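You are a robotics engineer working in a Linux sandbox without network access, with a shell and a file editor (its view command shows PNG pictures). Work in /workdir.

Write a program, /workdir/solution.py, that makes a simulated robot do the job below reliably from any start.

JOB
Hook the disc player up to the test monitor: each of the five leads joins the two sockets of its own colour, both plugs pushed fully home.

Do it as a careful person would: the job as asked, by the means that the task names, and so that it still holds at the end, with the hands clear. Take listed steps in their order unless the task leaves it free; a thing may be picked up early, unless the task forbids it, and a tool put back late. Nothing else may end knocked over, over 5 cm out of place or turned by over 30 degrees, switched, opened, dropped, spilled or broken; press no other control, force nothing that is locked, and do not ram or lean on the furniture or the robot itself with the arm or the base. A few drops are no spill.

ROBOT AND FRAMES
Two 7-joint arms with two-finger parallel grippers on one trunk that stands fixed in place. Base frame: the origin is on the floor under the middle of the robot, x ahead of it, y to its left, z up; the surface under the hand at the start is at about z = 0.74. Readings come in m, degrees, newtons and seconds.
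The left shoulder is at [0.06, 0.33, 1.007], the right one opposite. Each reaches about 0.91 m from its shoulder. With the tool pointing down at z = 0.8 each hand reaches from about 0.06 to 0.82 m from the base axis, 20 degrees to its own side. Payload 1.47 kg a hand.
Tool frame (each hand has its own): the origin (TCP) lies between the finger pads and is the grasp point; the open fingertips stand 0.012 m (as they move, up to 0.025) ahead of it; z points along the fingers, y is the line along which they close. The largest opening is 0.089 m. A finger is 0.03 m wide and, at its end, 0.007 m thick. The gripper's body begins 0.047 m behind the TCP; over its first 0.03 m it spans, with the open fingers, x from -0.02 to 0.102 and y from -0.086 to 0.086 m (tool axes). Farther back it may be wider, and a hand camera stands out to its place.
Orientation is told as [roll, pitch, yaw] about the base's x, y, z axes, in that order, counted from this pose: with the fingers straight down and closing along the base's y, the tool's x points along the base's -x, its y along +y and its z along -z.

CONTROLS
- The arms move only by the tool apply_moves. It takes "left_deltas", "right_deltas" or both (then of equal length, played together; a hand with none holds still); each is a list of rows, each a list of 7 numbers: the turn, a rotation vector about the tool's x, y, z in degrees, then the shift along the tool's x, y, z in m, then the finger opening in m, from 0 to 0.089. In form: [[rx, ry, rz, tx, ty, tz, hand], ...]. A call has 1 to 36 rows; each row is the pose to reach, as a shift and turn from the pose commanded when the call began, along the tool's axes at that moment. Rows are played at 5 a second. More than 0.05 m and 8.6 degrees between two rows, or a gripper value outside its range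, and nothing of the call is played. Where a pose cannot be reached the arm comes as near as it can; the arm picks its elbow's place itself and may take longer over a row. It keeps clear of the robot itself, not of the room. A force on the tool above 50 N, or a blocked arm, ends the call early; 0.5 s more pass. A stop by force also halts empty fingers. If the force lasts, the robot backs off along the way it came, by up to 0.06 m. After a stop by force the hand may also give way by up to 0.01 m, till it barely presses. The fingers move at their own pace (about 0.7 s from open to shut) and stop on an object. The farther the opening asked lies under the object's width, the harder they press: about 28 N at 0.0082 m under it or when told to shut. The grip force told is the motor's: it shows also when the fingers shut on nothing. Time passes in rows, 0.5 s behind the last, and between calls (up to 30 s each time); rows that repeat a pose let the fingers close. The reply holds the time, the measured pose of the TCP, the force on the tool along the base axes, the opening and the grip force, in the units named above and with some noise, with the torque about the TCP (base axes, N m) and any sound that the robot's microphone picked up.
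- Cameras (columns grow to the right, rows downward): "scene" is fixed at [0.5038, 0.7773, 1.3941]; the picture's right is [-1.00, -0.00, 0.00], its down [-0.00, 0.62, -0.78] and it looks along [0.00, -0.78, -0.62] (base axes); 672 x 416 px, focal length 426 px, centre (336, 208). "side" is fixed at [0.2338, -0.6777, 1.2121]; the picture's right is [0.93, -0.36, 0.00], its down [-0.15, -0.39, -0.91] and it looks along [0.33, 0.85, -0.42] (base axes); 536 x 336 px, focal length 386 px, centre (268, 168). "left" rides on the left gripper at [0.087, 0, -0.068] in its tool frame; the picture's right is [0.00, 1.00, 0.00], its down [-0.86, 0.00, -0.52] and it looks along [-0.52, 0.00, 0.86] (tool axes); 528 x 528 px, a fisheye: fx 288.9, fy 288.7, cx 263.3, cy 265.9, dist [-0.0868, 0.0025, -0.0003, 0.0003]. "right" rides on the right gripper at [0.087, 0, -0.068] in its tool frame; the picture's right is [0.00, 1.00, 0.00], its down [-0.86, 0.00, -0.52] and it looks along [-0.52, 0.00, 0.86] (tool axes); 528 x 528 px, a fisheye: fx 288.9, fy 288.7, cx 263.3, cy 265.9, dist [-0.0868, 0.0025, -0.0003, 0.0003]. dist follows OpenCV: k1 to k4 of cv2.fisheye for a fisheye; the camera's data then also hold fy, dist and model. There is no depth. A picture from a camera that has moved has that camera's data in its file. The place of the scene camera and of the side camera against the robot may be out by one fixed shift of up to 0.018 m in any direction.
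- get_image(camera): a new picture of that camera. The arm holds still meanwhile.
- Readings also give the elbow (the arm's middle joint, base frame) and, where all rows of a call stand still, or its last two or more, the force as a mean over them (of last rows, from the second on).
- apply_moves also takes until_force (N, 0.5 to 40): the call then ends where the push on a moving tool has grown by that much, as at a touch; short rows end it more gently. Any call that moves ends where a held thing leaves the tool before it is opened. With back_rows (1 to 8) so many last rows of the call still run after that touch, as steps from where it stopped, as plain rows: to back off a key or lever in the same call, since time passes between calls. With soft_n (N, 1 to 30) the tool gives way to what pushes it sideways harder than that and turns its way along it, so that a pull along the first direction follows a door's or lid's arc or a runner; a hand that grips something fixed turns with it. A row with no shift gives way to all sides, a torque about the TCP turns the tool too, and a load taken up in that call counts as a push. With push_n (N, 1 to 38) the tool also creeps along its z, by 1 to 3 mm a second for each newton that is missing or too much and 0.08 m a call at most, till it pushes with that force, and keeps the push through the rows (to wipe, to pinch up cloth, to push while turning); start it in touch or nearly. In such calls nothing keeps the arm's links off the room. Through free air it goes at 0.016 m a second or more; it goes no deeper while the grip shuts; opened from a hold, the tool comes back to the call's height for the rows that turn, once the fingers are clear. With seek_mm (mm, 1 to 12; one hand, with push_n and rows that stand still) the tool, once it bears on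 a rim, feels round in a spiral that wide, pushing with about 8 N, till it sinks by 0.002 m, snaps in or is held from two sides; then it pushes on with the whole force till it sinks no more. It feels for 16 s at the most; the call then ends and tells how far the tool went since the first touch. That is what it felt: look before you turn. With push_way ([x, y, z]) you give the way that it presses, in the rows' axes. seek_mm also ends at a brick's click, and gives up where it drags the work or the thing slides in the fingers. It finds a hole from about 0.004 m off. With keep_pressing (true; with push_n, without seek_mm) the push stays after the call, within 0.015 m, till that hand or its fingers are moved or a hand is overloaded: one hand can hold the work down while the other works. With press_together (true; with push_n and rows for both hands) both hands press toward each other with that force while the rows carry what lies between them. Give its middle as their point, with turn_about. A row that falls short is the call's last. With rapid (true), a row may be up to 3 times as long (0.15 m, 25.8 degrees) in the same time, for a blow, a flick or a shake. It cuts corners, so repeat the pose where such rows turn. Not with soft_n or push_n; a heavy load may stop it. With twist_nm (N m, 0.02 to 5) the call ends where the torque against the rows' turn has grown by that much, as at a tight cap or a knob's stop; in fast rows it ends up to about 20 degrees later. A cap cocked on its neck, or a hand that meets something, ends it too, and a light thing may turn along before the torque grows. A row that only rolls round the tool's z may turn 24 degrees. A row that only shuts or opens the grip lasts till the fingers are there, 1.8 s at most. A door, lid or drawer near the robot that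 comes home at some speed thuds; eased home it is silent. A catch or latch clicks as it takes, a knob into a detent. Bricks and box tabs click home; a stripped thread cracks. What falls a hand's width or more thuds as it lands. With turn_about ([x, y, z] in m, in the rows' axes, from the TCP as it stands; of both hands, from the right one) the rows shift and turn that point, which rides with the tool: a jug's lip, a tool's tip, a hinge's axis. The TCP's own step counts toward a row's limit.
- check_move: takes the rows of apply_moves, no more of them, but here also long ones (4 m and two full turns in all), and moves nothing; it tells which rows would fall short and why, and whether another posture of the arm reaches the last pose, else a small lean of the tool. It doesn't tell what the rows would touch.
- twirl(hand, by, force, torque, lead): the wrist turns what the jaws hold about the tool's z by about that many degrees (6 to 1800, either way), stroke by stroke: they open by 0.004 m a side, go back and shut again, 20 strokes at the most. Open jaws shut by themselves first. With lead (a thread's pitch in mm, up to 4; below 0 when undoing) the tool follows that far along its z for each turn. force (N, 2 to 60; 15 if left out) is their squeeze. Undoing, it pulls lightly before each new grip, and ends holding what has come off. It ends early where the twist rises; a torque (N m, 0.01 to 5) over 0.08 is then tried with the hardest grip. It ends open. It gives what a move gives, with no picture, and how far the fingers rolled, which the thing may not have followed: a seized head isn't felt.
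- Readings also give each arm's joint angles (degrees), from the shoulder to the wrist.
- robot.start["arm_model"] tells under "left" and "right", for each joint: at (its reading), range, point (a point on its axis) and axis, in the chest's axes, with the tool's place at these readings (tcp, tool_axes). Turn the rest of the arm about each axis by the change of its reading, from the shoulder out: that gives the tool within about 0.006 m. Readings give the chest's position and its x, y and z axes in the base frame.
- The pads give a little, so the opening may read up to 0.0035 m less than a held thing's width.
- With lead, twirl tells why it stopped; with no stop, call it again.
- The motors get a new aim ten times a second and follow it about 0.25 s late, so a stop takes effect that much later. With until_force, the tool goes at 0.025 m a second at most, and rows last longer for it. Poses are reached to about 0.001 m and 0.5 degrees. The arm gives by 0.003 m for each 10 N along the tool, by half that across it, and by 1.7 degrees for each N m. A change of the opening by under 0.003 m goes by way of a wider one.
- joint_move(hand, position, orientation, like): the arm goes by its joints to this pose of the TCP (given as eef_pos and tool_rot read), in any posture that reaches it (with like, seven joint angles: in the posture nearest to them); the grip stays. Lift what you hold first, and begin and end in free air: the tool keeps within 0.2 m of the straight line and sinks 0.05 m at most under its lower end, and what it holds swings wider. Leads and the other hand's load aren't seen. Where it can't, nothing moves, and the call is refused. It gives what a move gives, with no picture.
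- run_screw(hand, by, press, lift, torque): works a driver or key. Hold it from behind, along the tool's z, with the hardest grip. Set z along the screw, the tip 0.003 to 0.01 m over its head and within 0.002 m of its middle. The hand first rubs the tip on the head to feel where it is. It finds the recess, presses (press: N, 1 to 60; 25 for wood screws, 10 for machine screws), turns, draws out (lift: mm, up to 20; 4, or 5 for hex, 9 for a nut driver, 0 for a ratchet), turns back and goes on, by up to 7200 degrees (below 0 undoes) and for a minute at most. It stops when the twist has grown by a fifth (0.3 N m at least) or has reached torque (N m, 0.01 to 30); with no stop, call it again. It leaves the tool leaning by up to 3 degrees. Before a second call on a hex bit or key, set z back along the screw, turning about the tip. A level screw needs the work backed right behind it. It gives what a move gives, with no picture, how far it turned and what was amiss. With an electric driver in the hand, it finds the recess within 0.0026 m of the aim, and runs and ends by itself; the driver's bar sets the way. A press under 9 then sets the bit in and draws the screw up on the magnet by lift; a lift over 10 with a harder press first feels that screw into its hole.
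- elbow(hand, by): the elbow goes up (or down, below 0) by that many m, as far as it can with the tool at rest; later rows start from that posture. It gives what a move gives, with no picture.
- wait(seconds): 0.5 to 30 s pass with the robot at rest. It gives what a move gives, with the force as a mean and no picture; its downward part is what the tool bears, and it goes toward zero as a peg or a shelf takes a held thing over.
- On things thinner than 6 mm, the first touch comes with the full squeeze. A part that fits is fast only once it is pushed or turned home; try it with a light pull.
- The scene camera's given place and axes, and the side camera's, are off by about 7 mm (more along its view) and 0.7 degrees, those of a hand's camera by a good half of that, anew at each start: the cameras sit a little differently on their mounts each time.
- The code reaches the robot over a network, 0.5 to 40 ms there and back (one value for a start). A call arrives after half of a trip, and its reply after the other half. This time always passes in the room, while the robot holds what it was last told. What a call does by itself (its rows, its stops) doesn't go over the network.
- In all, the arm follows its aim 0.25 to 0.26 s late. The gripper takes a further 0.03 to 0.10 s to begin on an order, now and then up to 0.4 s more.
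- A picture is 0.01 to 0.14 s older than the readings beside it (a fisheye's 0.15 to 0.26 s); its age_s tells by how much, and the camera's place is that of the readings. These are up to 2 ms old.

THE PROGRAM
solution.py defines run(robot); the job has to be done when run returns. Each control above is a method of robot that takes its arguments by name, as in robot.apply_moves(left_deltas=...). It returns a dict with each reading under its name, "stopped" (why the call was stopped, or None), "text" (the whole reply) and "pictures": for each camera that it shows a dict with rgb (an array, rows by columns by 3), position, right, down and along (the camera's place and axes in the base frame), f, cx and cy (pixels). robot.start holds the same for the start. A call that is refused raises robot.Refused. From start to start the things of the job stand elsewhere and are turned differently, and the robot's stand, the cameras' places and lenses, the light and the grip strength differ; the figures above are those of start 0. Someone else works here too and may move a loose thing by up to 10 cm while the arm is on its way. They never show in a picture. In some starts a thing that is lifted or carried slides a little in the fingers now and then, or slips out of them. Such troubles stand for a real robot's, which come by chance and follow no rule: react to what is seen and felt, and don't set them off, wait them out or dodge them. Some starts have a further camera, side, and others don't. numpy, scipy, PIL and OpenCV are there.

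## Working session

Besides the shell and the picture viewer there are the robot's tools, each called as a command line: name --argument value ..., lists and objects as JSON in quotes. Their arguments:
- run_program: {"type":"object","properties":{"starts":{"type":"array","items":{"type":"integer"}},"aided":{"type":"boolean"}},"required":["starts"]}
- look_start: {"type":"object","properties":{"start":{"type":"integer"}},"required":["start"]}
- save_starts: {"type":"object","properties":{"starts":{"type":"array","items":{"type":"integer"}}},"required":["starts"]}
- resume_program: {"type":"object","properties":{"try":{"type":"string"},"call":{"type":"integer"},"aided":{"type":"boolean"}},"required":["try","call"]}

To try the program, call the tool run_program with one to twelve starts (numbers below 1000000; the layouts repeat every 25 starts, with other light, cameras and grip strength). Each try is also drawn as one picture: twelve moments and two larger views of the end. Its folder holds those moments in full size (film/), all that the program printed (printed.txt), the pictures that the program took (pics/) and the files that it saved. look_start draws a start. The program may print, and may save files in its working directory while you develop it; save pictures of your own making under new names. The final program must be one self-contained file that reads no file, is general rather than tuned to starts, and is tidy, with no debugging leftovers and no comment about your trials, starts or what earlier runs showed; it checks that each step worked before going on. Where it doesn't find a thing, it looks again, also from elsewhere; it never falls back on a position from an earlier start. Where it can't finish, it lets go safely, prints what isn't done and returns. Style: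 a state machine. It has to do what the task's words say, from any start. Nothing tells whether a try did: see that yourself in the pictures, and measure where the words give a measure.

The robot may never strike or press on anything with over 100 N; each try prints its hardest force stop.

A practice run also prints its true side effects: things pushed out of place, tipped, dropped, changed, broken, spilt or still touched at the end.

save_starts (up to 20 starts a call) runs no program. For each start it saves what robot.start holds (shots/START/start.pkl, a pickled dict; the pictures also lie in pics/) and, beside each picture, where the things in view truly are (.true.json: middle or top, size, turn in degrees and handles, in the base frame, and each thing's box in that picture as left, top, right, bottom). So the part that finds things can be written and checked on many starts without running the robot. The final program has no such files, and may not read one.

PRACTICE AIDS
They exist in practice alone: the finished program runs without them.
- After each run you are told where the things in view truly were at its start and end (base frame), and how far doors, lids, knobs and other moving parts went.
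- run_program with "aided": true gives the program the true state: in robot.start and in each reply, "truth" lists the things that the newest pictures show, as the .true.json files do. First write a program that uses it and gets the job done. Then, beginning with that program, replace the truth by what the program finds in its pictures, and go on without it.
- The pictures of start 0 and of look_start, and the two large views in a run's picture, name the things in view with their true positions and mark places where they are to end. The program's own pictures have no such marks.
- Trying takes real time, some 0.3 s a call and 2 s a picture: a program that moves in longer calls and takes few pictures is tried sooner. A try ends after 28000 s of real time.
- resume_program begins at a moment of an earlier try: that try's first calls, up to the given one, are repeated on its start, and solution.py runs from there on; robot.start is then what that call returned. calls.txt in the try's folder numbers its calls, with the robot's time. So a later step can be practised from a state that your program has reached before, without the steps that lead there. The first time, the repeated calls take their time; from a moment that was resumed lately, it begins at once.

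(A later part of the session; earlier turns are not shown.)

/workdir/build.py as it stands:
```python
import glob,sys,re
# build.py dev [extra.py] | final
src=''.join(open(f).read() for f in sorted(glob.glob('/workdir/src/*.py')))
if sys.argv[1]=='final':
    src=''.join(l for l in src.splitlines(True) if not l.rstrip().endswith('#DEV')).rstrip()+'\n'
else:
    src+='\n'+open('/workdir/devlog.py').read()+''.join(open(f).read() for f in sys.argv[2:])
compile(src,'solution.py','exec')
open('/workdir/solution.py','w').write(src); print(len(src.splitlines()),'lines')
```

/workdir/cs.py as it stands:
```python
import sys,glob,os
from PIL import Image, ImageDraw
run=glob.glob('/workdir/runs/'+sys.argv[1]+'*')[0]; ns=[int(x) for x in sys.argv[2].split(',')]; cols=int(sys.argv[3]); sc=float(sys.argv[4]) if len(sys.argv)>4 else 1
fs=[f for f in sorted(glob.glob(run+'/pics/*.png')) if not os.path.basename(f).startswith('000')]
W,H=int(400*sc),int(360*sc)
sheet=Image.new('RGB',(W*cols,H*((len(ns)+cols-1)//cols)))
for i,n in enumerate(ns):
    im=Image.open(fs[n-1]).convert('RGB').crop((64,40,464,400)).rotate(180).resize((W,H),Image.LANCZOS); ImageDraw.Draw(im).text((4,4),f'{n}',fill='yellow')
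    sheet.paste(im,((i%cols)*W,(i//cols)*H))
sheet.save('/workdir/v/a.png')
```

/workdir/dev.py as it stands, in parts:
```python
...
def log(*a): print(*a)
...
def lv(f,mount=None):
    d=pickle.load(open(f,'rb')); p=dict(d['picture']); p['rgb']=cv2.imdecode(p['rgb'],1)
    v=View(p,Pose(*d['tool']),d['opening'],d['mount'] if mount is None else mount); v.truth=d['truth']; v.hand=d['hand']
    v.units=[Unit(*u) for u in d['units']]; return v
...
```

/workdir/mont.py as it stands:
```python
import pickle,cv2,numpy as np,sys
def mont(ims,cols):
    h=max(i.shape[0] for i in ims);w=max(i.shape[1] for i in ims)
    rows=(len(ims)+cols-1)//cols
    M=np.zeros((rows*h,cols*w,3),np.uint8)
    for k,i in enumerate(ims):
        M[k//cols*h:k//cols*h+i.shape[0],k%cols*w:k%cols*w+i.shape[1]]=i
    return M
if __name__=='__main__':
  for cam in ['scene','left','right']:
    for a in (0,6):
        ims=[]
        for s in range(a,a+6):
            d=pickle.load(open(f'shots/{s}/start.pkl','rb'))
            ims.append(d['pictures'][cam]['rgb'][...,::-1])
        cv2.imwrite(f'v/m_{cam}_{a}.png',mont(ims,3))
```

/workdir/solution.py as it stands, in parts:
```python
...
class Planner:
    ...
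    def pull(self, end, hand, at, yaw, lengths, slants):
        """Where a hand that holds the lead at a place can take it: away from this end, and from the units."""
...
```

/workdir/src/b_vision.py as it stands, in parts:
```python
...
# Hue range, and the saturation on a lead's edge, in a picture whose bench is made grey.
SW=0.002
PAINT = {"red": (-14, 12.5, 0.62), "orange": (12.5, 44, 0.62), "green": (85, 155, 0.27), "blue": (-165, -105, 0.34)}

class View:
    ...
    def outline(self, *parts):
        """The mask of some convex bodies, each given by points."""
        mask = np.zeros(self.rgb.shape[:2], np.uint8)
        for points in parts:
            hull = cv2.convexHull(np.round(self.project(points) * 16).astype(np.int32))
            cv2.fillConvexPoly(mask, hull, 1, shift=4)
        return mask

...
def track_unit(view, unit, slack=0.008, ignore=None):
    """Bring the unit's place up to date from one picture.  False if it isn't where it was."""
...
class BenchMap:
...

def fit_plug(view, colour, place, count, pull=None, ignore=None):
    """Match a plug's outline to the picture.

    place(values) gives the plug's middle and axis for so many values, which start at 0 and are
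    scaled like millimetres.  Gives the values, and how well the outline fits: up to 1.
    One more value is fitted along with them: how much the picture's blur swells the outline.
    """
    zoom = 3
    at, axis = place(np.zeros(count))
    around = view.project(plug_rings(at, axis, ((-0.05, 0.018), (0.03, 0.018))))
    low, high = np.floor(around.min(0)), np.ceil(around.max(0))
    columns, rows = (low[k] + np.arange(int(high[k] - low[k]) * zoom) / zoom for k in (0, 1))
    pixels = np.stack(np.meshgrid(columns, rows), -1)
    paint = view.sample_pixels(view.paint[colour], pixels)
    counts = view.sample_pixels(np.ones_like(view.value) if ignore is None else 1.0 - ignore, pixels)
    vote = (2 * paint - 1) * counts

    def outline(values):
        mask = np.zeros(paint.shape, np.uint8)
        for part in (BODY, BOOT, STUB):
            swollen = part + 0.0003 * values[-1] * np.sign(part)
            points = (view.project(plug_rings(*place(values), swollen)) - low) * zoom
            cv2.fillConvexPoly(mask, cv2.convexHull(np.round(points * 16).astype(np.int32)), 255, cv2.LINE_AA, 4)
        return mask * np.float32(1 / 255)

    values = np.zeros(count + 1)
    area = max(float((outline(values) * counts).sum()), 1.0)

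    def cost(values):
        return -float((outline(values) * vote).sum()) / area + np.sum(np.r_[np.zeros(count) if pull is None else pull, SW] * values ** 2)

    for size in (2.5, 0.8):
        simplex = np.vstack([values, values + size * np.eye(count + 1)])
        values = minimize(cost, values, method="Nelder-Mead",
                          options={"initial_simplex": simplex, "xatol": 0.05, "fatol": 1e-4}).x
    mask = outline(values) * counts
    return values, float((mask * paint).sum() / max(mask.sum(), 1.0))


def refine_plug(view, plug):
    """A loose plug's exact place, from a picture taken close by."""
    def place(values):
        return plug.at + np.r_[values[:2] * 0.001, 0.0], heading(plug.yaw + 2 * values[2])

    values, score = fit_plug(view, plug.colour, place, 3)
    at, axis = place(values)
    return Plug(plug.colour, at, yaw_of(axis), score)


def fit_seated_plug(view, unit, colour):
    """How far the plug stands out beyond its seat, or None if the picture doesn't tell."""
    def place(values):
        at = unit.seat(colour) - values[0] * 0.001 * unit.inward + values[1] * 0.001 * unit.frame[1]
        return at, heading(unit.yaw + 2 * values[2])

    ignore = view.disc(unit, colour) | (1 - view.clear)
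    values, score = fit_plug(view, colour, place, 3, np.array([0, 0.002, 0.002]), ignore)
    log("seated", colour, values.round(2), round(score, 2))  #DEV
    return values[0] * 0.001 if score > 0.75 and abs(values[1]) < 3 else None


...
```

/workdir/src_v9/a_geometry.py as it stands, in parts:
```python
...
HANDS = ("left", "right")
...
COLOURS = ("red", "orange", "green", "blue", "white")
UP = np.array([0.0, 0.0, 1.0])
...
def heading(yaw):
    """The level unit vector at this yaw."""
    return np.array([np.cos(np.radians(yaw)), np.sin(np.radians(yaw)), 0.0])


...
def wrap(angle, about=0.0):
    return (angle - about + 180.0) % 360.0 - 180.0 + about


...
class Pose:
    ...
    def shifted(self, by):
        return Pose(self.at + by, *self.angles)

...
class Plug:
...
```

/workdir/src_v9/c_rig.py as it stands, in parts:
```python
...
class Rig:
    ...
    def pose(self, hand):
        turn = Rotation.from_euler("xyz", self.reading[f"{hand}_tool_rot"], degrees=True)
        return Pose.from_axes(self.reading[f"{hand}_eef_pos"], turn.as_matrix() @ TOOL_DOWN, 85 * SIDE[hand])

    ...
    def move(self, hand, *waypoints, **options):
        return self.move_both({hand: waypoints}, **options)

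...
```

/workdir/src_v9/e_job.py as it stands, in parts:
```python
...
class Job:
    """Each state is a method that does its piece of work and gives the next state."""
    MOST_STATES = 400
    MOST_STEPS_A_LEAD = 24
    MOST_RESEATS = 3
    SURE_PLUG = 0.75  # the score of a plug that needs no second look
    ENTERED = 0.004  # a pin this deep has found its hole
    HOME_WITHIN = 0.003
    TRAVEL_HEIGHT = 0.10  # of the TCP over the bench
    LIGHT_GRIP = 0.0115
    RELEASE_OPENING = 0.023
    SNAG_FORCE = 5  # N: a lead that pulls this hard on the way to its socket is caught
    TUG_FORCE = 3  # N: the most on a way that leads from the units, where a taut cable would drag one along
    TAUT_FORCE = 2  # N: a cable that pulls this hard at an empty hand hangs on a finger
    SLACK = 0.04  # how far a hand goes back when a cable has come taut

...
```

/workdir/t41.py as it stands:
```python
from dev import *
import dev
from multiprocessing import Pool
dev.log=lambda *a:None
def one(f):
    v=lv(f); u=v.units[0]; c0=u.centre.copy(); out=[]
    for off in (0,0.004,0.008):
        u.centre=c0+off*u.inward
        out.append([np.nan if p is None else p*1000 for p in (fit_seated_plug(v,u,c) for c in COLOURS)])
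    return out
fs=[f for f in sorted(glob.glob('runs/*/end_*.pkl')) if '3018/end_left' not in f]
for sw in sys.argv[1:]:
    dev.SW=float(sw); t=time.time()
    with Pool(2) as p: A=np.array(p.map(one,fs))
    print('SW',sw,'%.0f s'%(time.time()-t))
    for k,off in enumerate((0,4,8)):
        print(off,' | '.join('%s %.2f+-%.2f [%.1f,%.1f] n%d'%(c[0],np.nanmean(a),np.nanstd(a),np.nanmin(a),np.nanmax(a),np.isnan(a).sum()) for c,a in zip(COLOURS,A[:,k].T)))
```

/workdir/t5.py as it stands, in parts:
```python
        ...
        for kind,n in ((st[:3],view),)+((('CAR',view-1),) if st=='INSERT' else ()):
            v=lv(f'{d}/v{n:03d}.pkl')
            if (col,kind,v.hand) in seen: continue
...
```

```bash
cd /workdir && cat > t43.py <<'E'
from dev import *
import dev,re
from multiprocessing import Pool
dev.log=lambda *a:None
S=[];Rf=[]
for lg in sorted(glob.glob('runs/02[0-8]_*/log.txt')+glob.glob('runs/01[89]_*/log.txt')):
    d=lg[:-8]; n=None; st=None; col=None
    for l in open(lg):
        if l.startswith('STATE'): st=l.split()[1]
        if l.startswith('STEP'): col=l.split()[1]
        m=re.search(r'VIEW (\d+)',l)
        if m: n=int(m.group(1))
        if l.startswith('seated') and st=='RELEASE': S.append((d,n,l.split()[1]))
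        if l.startswith('refined'):
            x=[float(t) for t in re.findall(r'-?\d+\.\d*(?:e-?\d+)?',l)]; Rf.append((d,n,col,x[:5]))
print(len(S),len(Rf))
def one(a):
    d,n,c=a; v=lv(f'{d}/v{n:03d}.pkl'); u=v.units[HANDS.index(v.hand)]; c0=u.centre.copy()
    ok=track_unit(v,u); c0=u.centre.copy(); out=[]
    for sw in (10,0.002):
        dev.SW=sw
        for off in (0,0.004):
            u.centre=c0+off*u.inward; p=fit_seated_plug(v,u,c) if ok else None; out.append(np.nan if p is None else p*1000)
    return out
def two(a):
    d,n,c,x=a; v=lv(f'{d}/v{n:03d}.pkl'); p=Plug(c,np.array(x[:3]),x[3]); out=[]
    for sw in (10,0.002):
        dev.SW=sw
        for sh in (0.002,-0.002):
            q=refine_plug(v,Plug(c,p.at+sh*p.axis+sh/2*np.cross(UP,p.axis),p.yaw+sh*1500)); out.append([(q.at-p.at)@p.axis*1000,(q.at-p.at)@np.cross(UP,p.axis)*1000,wrap(q.yaw-p.yaw)])
    return out
S=S[::2]; Rf=Rf[::4]
with Pool(2) as p: A=np.array(p.map(one,S)); B=np.array(p.map(two,Rf))
for k,name in enumerate(('old 0','old 4','new 0','new 4')):
    print(name,' | '.join('%s %.2f+-%.2f [%.1f,%.1f] n%d'%(c[0],np.nanmean(a),np.nanstd(a),np.nanmin(a),np.nanmax(a),np.isnan(a).sum()) for c in COLOURS for a in [A[[s[2]==c for s in S],k]]))
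for s,a in zip(S,A):
    if a[2]>1.5 or a[0]>3: print(s,a.round(1))
for k,name in enumerate(('old+','old-','new+','new-')): print(name,B[:,k].mean(0).round(2),B[:,k].std(0).round(2),np.abs(B[:,k]).max(0).round(2))
E
time OMP_NUM_THREADS=1 python3 t43.py
```

```text
542 638
old 0 r -0.24+-0.94 [-1.0,4.5] n0 | o -0.16+-0.41 [-0.9,1.0] n0 | g -0.24+-0.68 [-1.0,4.2] n0 | b -0.74+-0.46 [-1.5,0.5] n0 | w -0.12+-1.12 [-1.4,4.5] n0
old 4 r 3.48+-1.00 [2.8,8.9] n0 | o 3.46+-0.31 [2.9,4.6] n0 | g 3.48+-0.74 [2.7,8.5] n0 | b 3.04+-0.38 [2.3,4.0] n0 | w 3.56+-0.94 [2.4,8.3] n0
new 0 r -0.68+-0.96 [-1.4,4.4] n0 | o -0.78+-0.27 [-1.8,-0.1] n0 | g -0.79+-0.68 [-1.5,3.9] n0 | b -0.76+-0.31 [-1.4,0.1] n0 | w -0.47+-0.99 [-1.3,4.5] n0
new 4 r 2.94+-1.10 [2.3,9.0] n0 | o 2.73+-0.21 [2.0,3.2] n0 | g 2.87+-0.77 [2.2,8.3] n0 | b 2.84+-0.27 [2.3,3.6] n0 | w 3.26+-0.85 [2.4,8.3] n0
('runs/018_start72', 36, 'white') [4.5 8.3 4.5 8.3]
('runs/020_start143', 54, 'green') [4.2 8.5 3.9 8.3]
('runs/023_start152', 96, 'red') [3.2 7.  2.8 7. ]
('runs/023_start152', 112, 'red') [2.7 6.5 2.3 6.3]
('runs/023_start152', 121, 'white') [3.2 4.9 3.2 4.1]
('runs/028_start181', 44, 'red') [4.5 8.9 4.4 9. ]
old+ [-0.01 -0.   -0.01] [0.05 0.04 0.05] [0.19 0.09 0.22]
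old- [-0. -0. -0.] [0.05 0.03 0.05] [0.28 0.07 0.14]
new+ [ 0.05 -0.   -0.01] [0.09 0.04 0.11] [0.38 0.12 0.99]
new- [ 0.04 -0.   -0.01] [0.13 0.04 0.12] [1.12 0.14 0.99]
real	1m22.055s
user	2m37.038s
sys	0m3.194s
```

```bash
cd /workdir && python3 - <<'E'
p='src/b_vision.py'; s=open(p).read()
s=s.replace("SW=0.002\n","")
a=s.index('def fit_plug('); b=s.index('    zoom = 3\n',a)
s=s[:a]+'''def fit_plug(view, colour, place, pull=(0, 0, 0), ignore=None):
    """Match a plug's outline to the picture.

    place(values) gives the plug's middle and axis for three values, which start at 0, are scaled like
    millimetres and are drawn to 0 by their pull.  A fourth tells how much the picture's blur swells the
    outline.  Gives the values, and how well the outline fits: up to 1.
    """
'''+s[b:]
s=s.replace('''    zoom = 3
    at, axis = place(np.zeros(count))
''','''    zoom, values = 3, np.zeros(4)
    at, axis = place(values)
''')
s=s.replace('''    values = np.zeros(count + 1)
    area''','''    area''')
s=s.replace("np.sum(np.r_[np.zeros(count) if pull is None else pull, SW] * values ** 2)","np.r_[pull, 0.002] @ values ** 2")
s=s.replace("size * np.eye(count + 1)","size * np.eye(4)")
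s=s.replace("fit_plug(view, plug.colour, place, 3)","fit_plug(view, plug.colour, place)")
s=s.replace("fit_plug(view, colour, place, 3, np.array([0, 0.002, 0.002]), ignore)","fit_plug(view, colour, place, (0, 0.002, 0.002), ignore)")
open(p,'w').write(s)
p='src/e_job.py'; s=open(p).read()
s=s.replace("HOME_WITHIN = 0.003","HOME_WITHIN = 0.002")
open(p,'w').write(s)
E
grep -n "fit_plug(\|\.score" src/*.py | grep -v DEV; sed -n '/^def fit_plug/,/^def socket_is/p' src/b_vision.py; OMP_NUM_THREADS=1 python3 t41.py 0; python3 build.py final; awk 'length>120' solution.py | wc -l
```

```text
src/b_vision.py:427:def fit_plug(view, colour, place, pull=(0, 0, 0), ignore=None):
src/b_vision.py:470:    values, score = fit_plug(view, plug.colour, place)
src/b_vision.py:482:    values, score = fit_plug(view, colour, place, (0, 0.002, 0.002), ignore)
src/e_job.py:177:        return ((plug.score > self.SURE_PLUG or all(unit.distance(plug.at) > 0.05 for unit in units))
src/e_job.py:451:                missing += count - sum(plug.score > self.SURE_PLUG for plug in plugs[colour])
def fit_plug(view, colour, place, pull=(0, 0, 0), ignore=None):
    """Match a plug's outline to the picture.

    place(values) gives the plug's middle and axis for three values, which start at 0, are scaled like
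    millimetres and are drawn to 0 by their pull.  A fourth tells how much the picture's blur swells the
    outline.  Gives the values, and how well the outline fits: up to 1.
    """
    zoom, values = 3, np.zeros(4)
    at, axis = place(values)
    around = view.project(plug_rings(at, axis, ((-0.05, 0.018), (0.03, 0.018))))
    low, high = np.floor(around.min(0)), np.ceil(around.max(0))
    columns, rows = (low[k] + np.arange(int(high[k] - low[k]) * zoom) / zoom for k in (0, 1))
    pixels = np.stack(np.meshgrid(columns, rows), -1)
    paint = view.sample_pixels(view.paint[colour], pixels)
    counts = view.sample_pixels(np.ones_like(view.value) if ignore is None else 1.0 - ignore, pixels)
    vote = (2 * paint - 1) * counts

    def outline(values):
        mask = np.zeros(paint.shape, np.uint8)
        for part in (BODY, BOOT, STUB):
            swollen = part + 0.0003 * values[-1] * np.sign(part)
            points = (view.project(plug_rings(*place(values), swollen)) - low) * zoom
            cv2.fillConvexPoly(mask, cv2.convexHull(np.round(points * 16).astype(np.int32)), 255, cv2.LINE_AA, 4)
        return mask * np.float32(1 / 255)

    area = max(float((outline(values) * counts).sum()), 1.0)

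    def cost(values):
        return -float((outline(values) * vote).sum()) / area + np.r_[pull, 0.002] @ values ** 2

    for size in (2.5, 0.8):
        simplex = np.vstack([values, values + size * np.eye(4)])
        values = minimize(cost, values, method="Nelder-Mead",
                          options={"initial_simplex": simplex, "xatol": 0.05, "fatol": 1e-4}).x
    mask = outline(values) * counts
    return values, float((mask * paint).sum() / max(mask.sum(), 1.0))


def refine_plug(view, plug):
    """A loose plug's exact place, from a picture taken close by."""
    def place(values):
        return plug.at + np.r_[values[:2] * 0.001, 0.0], heading(plug.yaw + 2 * values[2])

    values, score = fit_plug(view, plug.colour, place)
    at, axis = place(values)
    return Plug(plug.colour, at, yaw_of(axis), score)


def fit_seated_plug(view, unit, colour):
    """How far the plug stands out beyond its seat, or None if the picture doesn't tell."""
    def place(values):
        at = unit.seat(colour) - values[0] * 0.001 * unit.inward + values[1] * 0.001 * unit.frame[1]
        return at, heading(unit.yaw + 2 * values[2])

    ignore = view.disc(unit, colour) | (1 - view.clear)
    values, score = fit_plug(view, colour, place, (0, 0.002, 0.002), ignore)
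    log("seated", colour, values.round(2), round(score, 2))  #DEV
    return values[0] * 0.001 if score > 0.75 and abs(values[1]) < 3 else None


def socket_is_empty(view, unit, colour):
SW 0 80 s
0 r -0.83+-0.32 [-1.6,0.8] n0 | o -0.75+-0.70 [-4.5,0.4] n0 | g -0.76+-0.25 [-1.4,-0.1] n0 | b -0.52+-0.42 [-2.1,0.6] n0 | w -0.60+-0.50 [-1.8,1.3] n0
4 r 2.77+-0.31 [2.1,4.8] n0 | o 2.74+-0.70 [-0.9,3.6] n0 | g 2.82+-0.23 [2.2,3.4] n0 | b 3.06+-0.33 [1.6,4.0] n0 | w 3.08+-0.36 [2.2,4.3] n0
8 r 5.80+-0.42 [2.2,6.6] n0 | o 5.72+-0.67 [2.6,6.5] n0 | g 5.81+-0.46 [1.5,6.5] n0 | b 6.10+-0.31 [4.8,8.1] n0 | w 6.38+-0.48 [2.6,7.3] n0
1756 lines
0
```

```bash
cd /workdir && python3 cs.py 035_start4015 45,48,49,52,55,56 6 0.78; cp v/a.png v/c.png;  python3 cs.py 034_start3018 23,31,32,33,34,35 6 0.78; cp v/a.png v/d.png; python3 cs.py 034_start3003 39,40,43,44,45,48 6 0.78; python3 -c "
import cv2,numpy as np
cv2.imwrite('v/a.png',np.vstack([cv2.imread('v/%s.png'%k) for k in 'cda']))"
```

```text
(no output)
```

View /workdir/v/a.png

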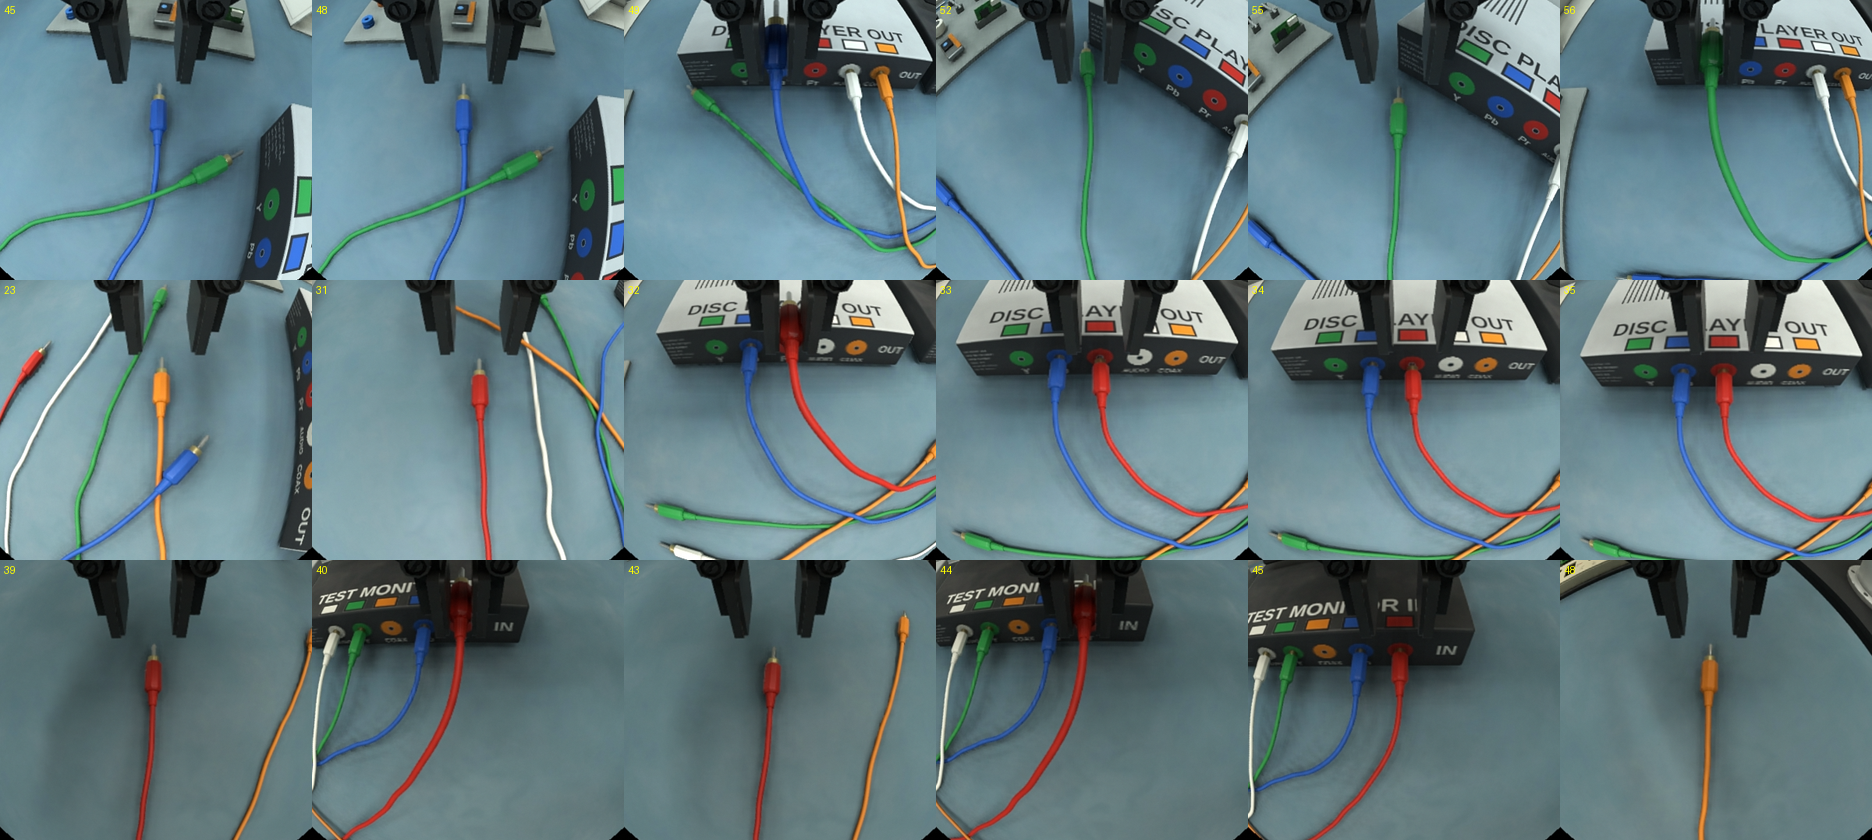

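```bash
cd /workdir && python3 - <<'E'
for d,ns in (('runs/035_start4015',(45,)),('runs/035_start4016',(50,53))):
    L=open(d+'/calls.txt').read().splitlines(); gi=[k for k,l in enumerate(L) if 'get_image' in l]
    for n in ns:
        print(d,n); print('\n'.join(l[:140] for l in L[gi[n-1]-4:gi[n]+1]))
E
python3 cs.py 035_start4016 48,50,51,53,54,56 6 0.78; cp v/a.png v/c.png; python3 cs.py 035_start4015 43,45,46,48,50,52 6 0.78; python3 -c "
import cv2,numpy as np
cv2.imwrite('v/a.png',np.vstack([cv2.imread('v/%s.png'%k) for k in 'ac']))"; cat x8.py
```

```text
runs/035_start4015 45
186 309.6 s apply_moves
187 309.6 s get_image
188 309.7 s get_image
189 314.5 s apply_moves
190 314.5 s get_image
191 315.6 s apply_moves
192 317.1 s apply_moves
193 318.7 s apply_moves
194 319.8 s apply_moves
195 321.2 s apply_moves
196 322.9 s apply_moves
197 323.7 s apply_moves
198 325.0 s apply_moves
199 327.2 s apply_moves
200 328.5 s apply_moves
201 329.9 s apply_moves
202 333.8 s apply_moves
203 334.8 s elbow
204 334.9 s get_image
runs/035_start4016 50
215 359.7 s elbow
216 359.7 s get_image
217 359.8 s get_image
218 363.6 s apply_moves
219 363.6 s get_image
220 364.7 s apply_moves
221 366.2 s apply_moves
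222 367.8 s apply_moves
223 368.9 s apply_moves
224 370.3 s apply_moves
225 372.1 s apply_moves
226 372.8 s apply_moves
227 374.1 s apply_moves
228 376.6 s apply_moves
229 378.2 s apply_moves
230 379.5 s apply_moves
231 382.4 s apply_moves
232 382.5 s get_image
runs/035_start4016 53
231 382.4 s apply_moves
232 382.5 s get_image
233 382.5 s get_image
234 386.5 s apply_moves
235 386.5 s get_image
236 387.6 s apply_moves
237 389.2 s apply_moves
238 390.8 s apply_moves
239 391.9 s apply_moves
240 393.2 s apply_moves
241 395.0 s apply_moves
242 395.7 s apply_moves
243 397.1 s apply_moves
244 400.6 s apply_moves
245 401.9 s apply_moves
246 403.3 s apply_moves
247 406.0 s apply_moves
248 406.1 s get_image
def run(robot):
    job=Job(robot); rig=job.rig; job.bench=0.7405
    job.units.update(left=Unit(np.array([0.698,0.300,0.772]),-1.7,('orange','white','red','blue','green')),right=Unit(np.array([0.690,0.016,0.772]),-0.5,('red','blue','orange','green','white'),True))
    rig.asked['right']=0.0
    job.step=Step('orange','right',np.array([0.6165,0.159,0.7468]),-42.0,to=Pose(np.array([0.4323,0.1643,0.7704]),-140.0),hold=Hold.COVERED)
    job.lay_down()
    rig.asked=dict.fromkeys(HANDS,WIDE_OPEN)
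    job.travel({h:job.lookout(h) for h in HANDS})
    print(open('log.txt').read())
```

View /workdir/v/a.png

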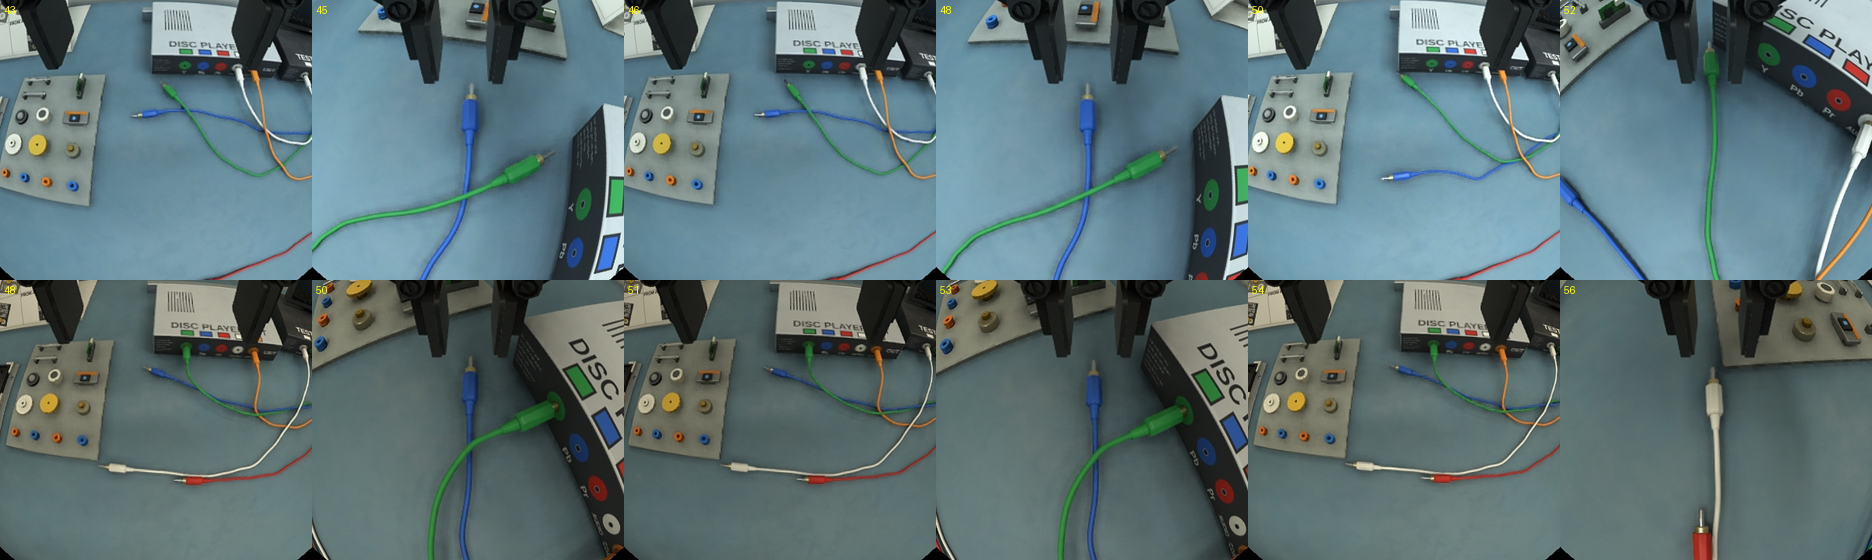

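```bash
cd /workdir && cat src/c_rig.py; cat > x9.py <<'E'
def run(robot):
    job=Job(robot); rig=job.rig; job.bench=0.7405
    print(robot.start['text'])
    rig.asked['left']=0.0
    now=rig.pose('left')
    lifted = now.shifted(0.05 * UP - 0.012 * heading(now.yaw))
    print(rig.move('left',now.shifted(0.015*UP),lifted,step=0.025,hold=2,until_force=5))
    print(open('log.txt').read())
E
python3 build.py dev x9.py
```

```text
# ---------------------------------------------------------------- arms

class Rig:
    """The two arms and their cameras, with the newest readings."""
    MOST_ROWS = 36
    ELBOW_HEIGHT = 1.18
    EASY_JOINTS = (-75, 60, 100, 118, -54, 100, -135)  # of either arm: the elbow out, each joint far from its ends

    def __init__(self, robot):
        self.robot, self.reading = robot, robot.start
        self.snapped = False  # whether a plug was heard to snap home since this was last cleared
        self.mount = {hand: np.zeros(6) for hand in HANDS}
        self.asked = {hand: min(self.opening(hand), WIDE_OPEN) for hand in HANDS}

    def pose(self, hand):
        turn = Rotation.from_euler("xyz", self.reading[f"{hand}_tool_rot"], degrees=True)
        return Pose.from_axes(self.reading[f"{hand}_eef_pos"], turn.as_matrix() @ TOOL_DOWN, 85 * SIDE[hand])

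    def opening(self, hand):
        return float(self.reading[f"{hand}_width"])

    def force(self, hand):
        return np.array(self.reading.get(f"{hand}_mean force", self.reading[f"{hand}_force"]), float)

    def is_at(self, hand, pose):
        now = self.pose(hand)
        return norm(now.at - pose.at) < 0.006 and norm(now.angles - pose.angles) < 2.5

    def look(self, hand):
        picture = self.robot.get_image(camera=hand)["pictures"][hand]
        return View(picture, self.pose(hand), self.opening(hand), self.mount[hand])

    def play(self, paths, **options):
        """Run each hand through its poses, a row for each.  False if the robot stopped on the way."""
        for first in range(0, max(map(len, paths.values())), self.MOST_ROWS):
            rows = {}
            for hand, poses in paths.items():
                if first and not self.is_at(hand, poses[first - 1]):
                    return False
                now = self.pose(hand)
                rows[f"{hand}_deltas"] = [
                    [*Rotation.from_matrix(now.axes.T @ pose.axes).as_rotvec(degrees=True).tolist(),
                     *now.to_tool(pose.at).tolist(), self.asked[hand]]
                    for pose in poses[first:first + self.MOST_ROWS]]
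            self.reading = self.robot.apply_moves(**rows, **options)
            self.snapped |= any(line.startswith("heard") and "snap" in line
                                for line in self.reading["text"].splitlines())
            if self.reading["stopped"]:
                return False
        return True

    def move_both(self, ways, step=0.045, hold=0, **options):
        """Take each hand through its waypoints in straight lines, then stand for some rows."""
        paths = {}
        for hand, waypoints in ways.items():
            poses = [self.pose(hand)]
            for goal in waypoints:
                start = poses[-1]
                count = int(np.ceil(max(norm(goal.at - start.at) / step, norm(goal.angles - start.angles) / 7.5, 1)))
                poses += [start.toward(goal, (k + 1) / count) for k in range(count)]
            paths[hand] = poses[1:]
        length = max(map(len, paths.values())) + hold
        return self.play({hand: poses + poses[-1:] * (length - len(poses)) for hand, poses in paths.items()}, **options)

    def move(self, hand, *waypoints, **options):
        return self.move_both({hand: waypoints}, **options)

    def shift(self, hand, by, **options):
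        return self.move(hand, self.pose(hand).shifted(by), **options)

    def aim(self, hand, point, place, **options):
        """Shift the tool so that a point in its frame comes to a place."""
        return self.move(hand, self.pose(hand).placed(point, place), **options)

    def take_posture(self, hand, at):
        """Go by the joints to this place, fingers down, in the easy posture.  False if the arm doesn't get there."""
        with suppress(self.robot.Refused):
            self.reading = self.robot.joint_move(hand=hand, position=at, orientation=[0, 0, 0],
                                                 like=list(self.EASY_JOINTS))
        return self.is_at(hand, Pose(np.array(at)))

    def ease_arm(self, hand):
        """Lower an elbow that has crept up, which would bring the joints to their ends."""
        excess = self.reading[f"{hand}_elbow"][2] - self.ELBOW_HEIGHT
        if excess > 0.04:
            self.reading = self.robot.elbow(hand=hand, by=-excess)

    def grip(self, hand, opening):
        self.asked[hand] = opening
        self.play({hand: [self.pose(hand)] * 3})


1840 lines
```

resume_program --try "035_start4016" --call 226

```text
start 4016: the program ran to its end; ended at 375 s after 1 calls; force stops 0; side effects: none; picture: runs/036_start4016/film.png
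truly, at the start (base frame, m): red phono lead middle [0.422, -0.021, 0.743]; red plug middle [0.442, 0.229, 0.746], turned 7.0 degrees; red plug middle [0.407, -0.272, 0.746], turned 11.0 degrees; white phono lead middle [0.476, 0.075, 0.743]; white plug middle [0.462, 0.326, 0.746], turned 18.0 degrees; white plug middle [0.496, -0.176, 0.746], turned 14.0 degrees; green phono lead middle [0.588, -0.021, 0.743]; green plug middle [0.571, 0.23, 0.746], turned 89.0 degrees; green plug middle [0.61, -0.272, 0.746], turned 15.0 degrees; orange phono lead middle [0.561, 0.052, 0.743]; orange plug middle [0.594, 0.302, 0.746], turned 0.0 degrees; orange plug middle [0.533, -0.198, 0.746], turned 10.0 degrees; blue phono lead middle [0.637, 0.072, 0.743]; blue plug middle [0.64, 0.324, 0.746], turned 11.0 degrees; blue plug middle [0.639, -0.179, 0.746], turned 20.0 degrees
truly, at the end (base frame, m): red phono lead middle [0.5, 0.025, 0.748]; red plug middle [0.446, 0.26, 0.747], turned 176.0 degrees; red plug middle [0.66, -0.143, 0.772], turned -79.0 degrees; white phono lead middle [0.511, 0.141, 0.749]; white plug middle [0.465, 0.373, 0.747], turned 177.0 degrees; white plug middle [0.68, -0.012, 0.772], turned 80.0 degrees; green phono lead middle [0.576, 0.092, 0.759]; green plug middle [0.662, 0.261, 0.772], turned 21.0 degrees; green plug middle [0.675, -0.045, 0.772], turned -111.0 degrees; orange phono lead middle [0.57, 0.022, 0.752]; orange plug middle [0.658, 0.13, 0.772], turned -106.0 degrees; orange plug middle [0.67, -0.077, 0.772], turned 81.0 degrees; blue phono lead middle [0.583, 0.079, 0.747]; blue plug middle [0.628, 0.319, 0.747], turned -16.0 degrees; blue plug middle [0.665, -0.11, 0.772], turned -98.0 degrees; laser sled middle [0.617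, 0.437, 0.755], turned -90.0 degrees
time: 372.8
left_eef_pos: [0.6342, 0.3095, 0.7696]
left_tool_rot: [-0.3, -0.4, 65.5]
left_force: [1.9, -0.6, 5.5]
left_moment: [0.01, -0.01, 0.0]
left_width: 0.0124
left_gripper_force: 4.0
left_joint angles: [-48.9, 61.7, 66.5, 98.7, -63.3, 65.0, -76.6]
left_elbow: [0.2744, 0.5005, 1.127]
right_eef_pos: [0.4981, -0.1928, 1.0009]
right_tool_rot: [0.1, 0.0, 0.1]
right_force: [1.0, -0.4, -0.1]
right_moment: [0.01, 0.0, -0.01]
right_width: 0.0888
right_gripper_force: 0.1
right_joint angles: [-60.3, 55.7, 108.1, 110.6, -51.8, 92.3, -123.4]
right_elbow: [0.219, -0.51, 1.1848]
left joints allow a turn about the tool's z of: [100.0, -320.0]
chest position: [-0.0001, -0.0001, 1.0071]
chest axes: [[1.0, 0.0, 0.0001], [0.0, 1.0, 0.0001], [-0.0001, -0.0001, 1.0]]
False
   #1 t=375.1 apply {'until_force': 5} l n5 [0.6301, 0.3024, 0.8053] [0.0, -0.2, 65.5] F[-0.7, -0.6, 0.7] w0.0003 ['stopped in row 3 (left hand): the held thing left the tool; the commanded pose is now the measured one']
```

resume_program --try "035_start4016" --call 228

```text
start 4016: the program ran to its end; ended at 380 s after 1 calls; force stops 0; side effects: none; picture: runs/037_start4016/film.png
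truly, at the start (base frame, m): red phono lead middle [0.422, -0.021, 0.743]; red plug middle [0.442, 0.229, 0.746], turned 7.0 degrees; red plug middle [0.407, -0.272, 0.746], turned 11.0 degrees; white phono lead middle [0.476, 0.075, 0.743]; white plug middle [0.462, 0.326, 0.746], turned 18.0 degrees; white plug middle [0.496, -0.176, 0.746], turned 14.0 degrees; green phono lead middle [0.588, -0.021, 0.743]; green plug middle [0.571, 0.23, 0.746], turned 89.0 degrees; green plug middle [0.61, -0.272, 0.746], turned 15.0 degrees; orange phono lead middle [0.561, 0.052, 0.743]; orange plug middle [0.594, 0.302, 0.746], turned 0.0 degrees; orange plug middle [0.533, -0.198, 0.746], turned 10.0 degrees; blue phono lead middle [0.637, 0.072, 0.743]; blue plug middle [0.64, 0.324, 0.746], turned 11.0 degrees; blue plug middle [0.639, -0.179, 0.746], turned 20.0 degrees
truly, at the end (base frame, m): red phono lead middle [0.5, 0.025, 0.748]; red plug middle [0.446, 0.26, 0.747], turned 176.0 degrees; red plug middle [0.66, -0.143, 0.772], turned -79.0 degrees; white phono lead middle [0.511, 0.141, 0.749]; white plug middle [0.465, 0.373, 0.747], turned 177.0 degrees; white plug middle [0.68, -0.012, 0.772], turned 80.0 degrees; green phono lead middle [0.576, 0.092, 0.759]; green plug middle [0.662, 0.261, 0.772], turned 26.0 degrees; green plug middle [0.675, -0.045, 0.772], turned -111.0 degrees; orange phono lead middle [0.57, 0.022, 0.752]; orange plug middle [0.658, 0.13, 0.772], turned -107.0 degrees; orange plug middle [0.67, -0.077, 0.772], turned 81.0 degrees; blue phono lead middle [0.582, 0.079, 0.747]; blue plug middle [0.633, 0.316, 0.746], turned -15.0 degrees; blue plug middle [0.665, -0.11, 0.772], turned -98.0 degrees; laser sled middle [0.617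, 0.437, 0.755], turned -90.0 degrees
time: 376.6
left_eef_pos: [0.6295, 0.3013, 0.8056]
left_tool_rot: [-0.1, -0.3, 65.5]
left_force: [0.7, -0.6, 0.3]
left_moment: [0.02, 0.0, 0.0]
left_width: 0.0
left_gripper_force: 22.8
left_joint angles: [-50.1, 58.9, 70.2, 99.3, -60.5, 68.3, -76.5]
left_elbow: [0.2674, 0.4985, 1.143]
right_eef_pos: [0.498, -0.1928, 1.0009]
right_tool_rot: [0.1, 0.0, 0.1]
right_force: [0.8, -0.5, 0.0]
right_moment: [0.02, -0.02, -0.01]
right_width: 0.0888
right_gripper_force: 0.1
right_joint angles: [-60.3, 55.7, 108.1, 110.6, -51.8, 92.3, -123.4]
right_elbow: [0.219, -0.51, 1.1848]
left joints allow a turn about the tool's z of: [100.0, -320.0]
chest position: [-0.0002, -0.0001, 1.0071]
chest axes: [[1.0, 0.0, 0.0002], [0.0, 1.0, 0.0001], [-0.0002, -0.0001, 1.0]]
stopped in row 3 (left hand): the held thing left the tool; the commanded pose is now the measured one
True
   #1 t=379.6 apply {'until_force': 5} l n5 [0.6245, 0.2899, 0.8559] [-0.1, -0.3, 65.5] F[-0.33, -0.21, 0.26] w0.0000
```

```bash
cd /workdir && python3 build.py final && cp -r src src_v10 && cp solution.py final_v10.py && python3 -m pyflakes solution.py 2>&1 | head -5; tail -4 solution.py
```

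```text
1756 lines
python3.13: No module named pyflakes


def run(robot):
    Job(robot).run()
```

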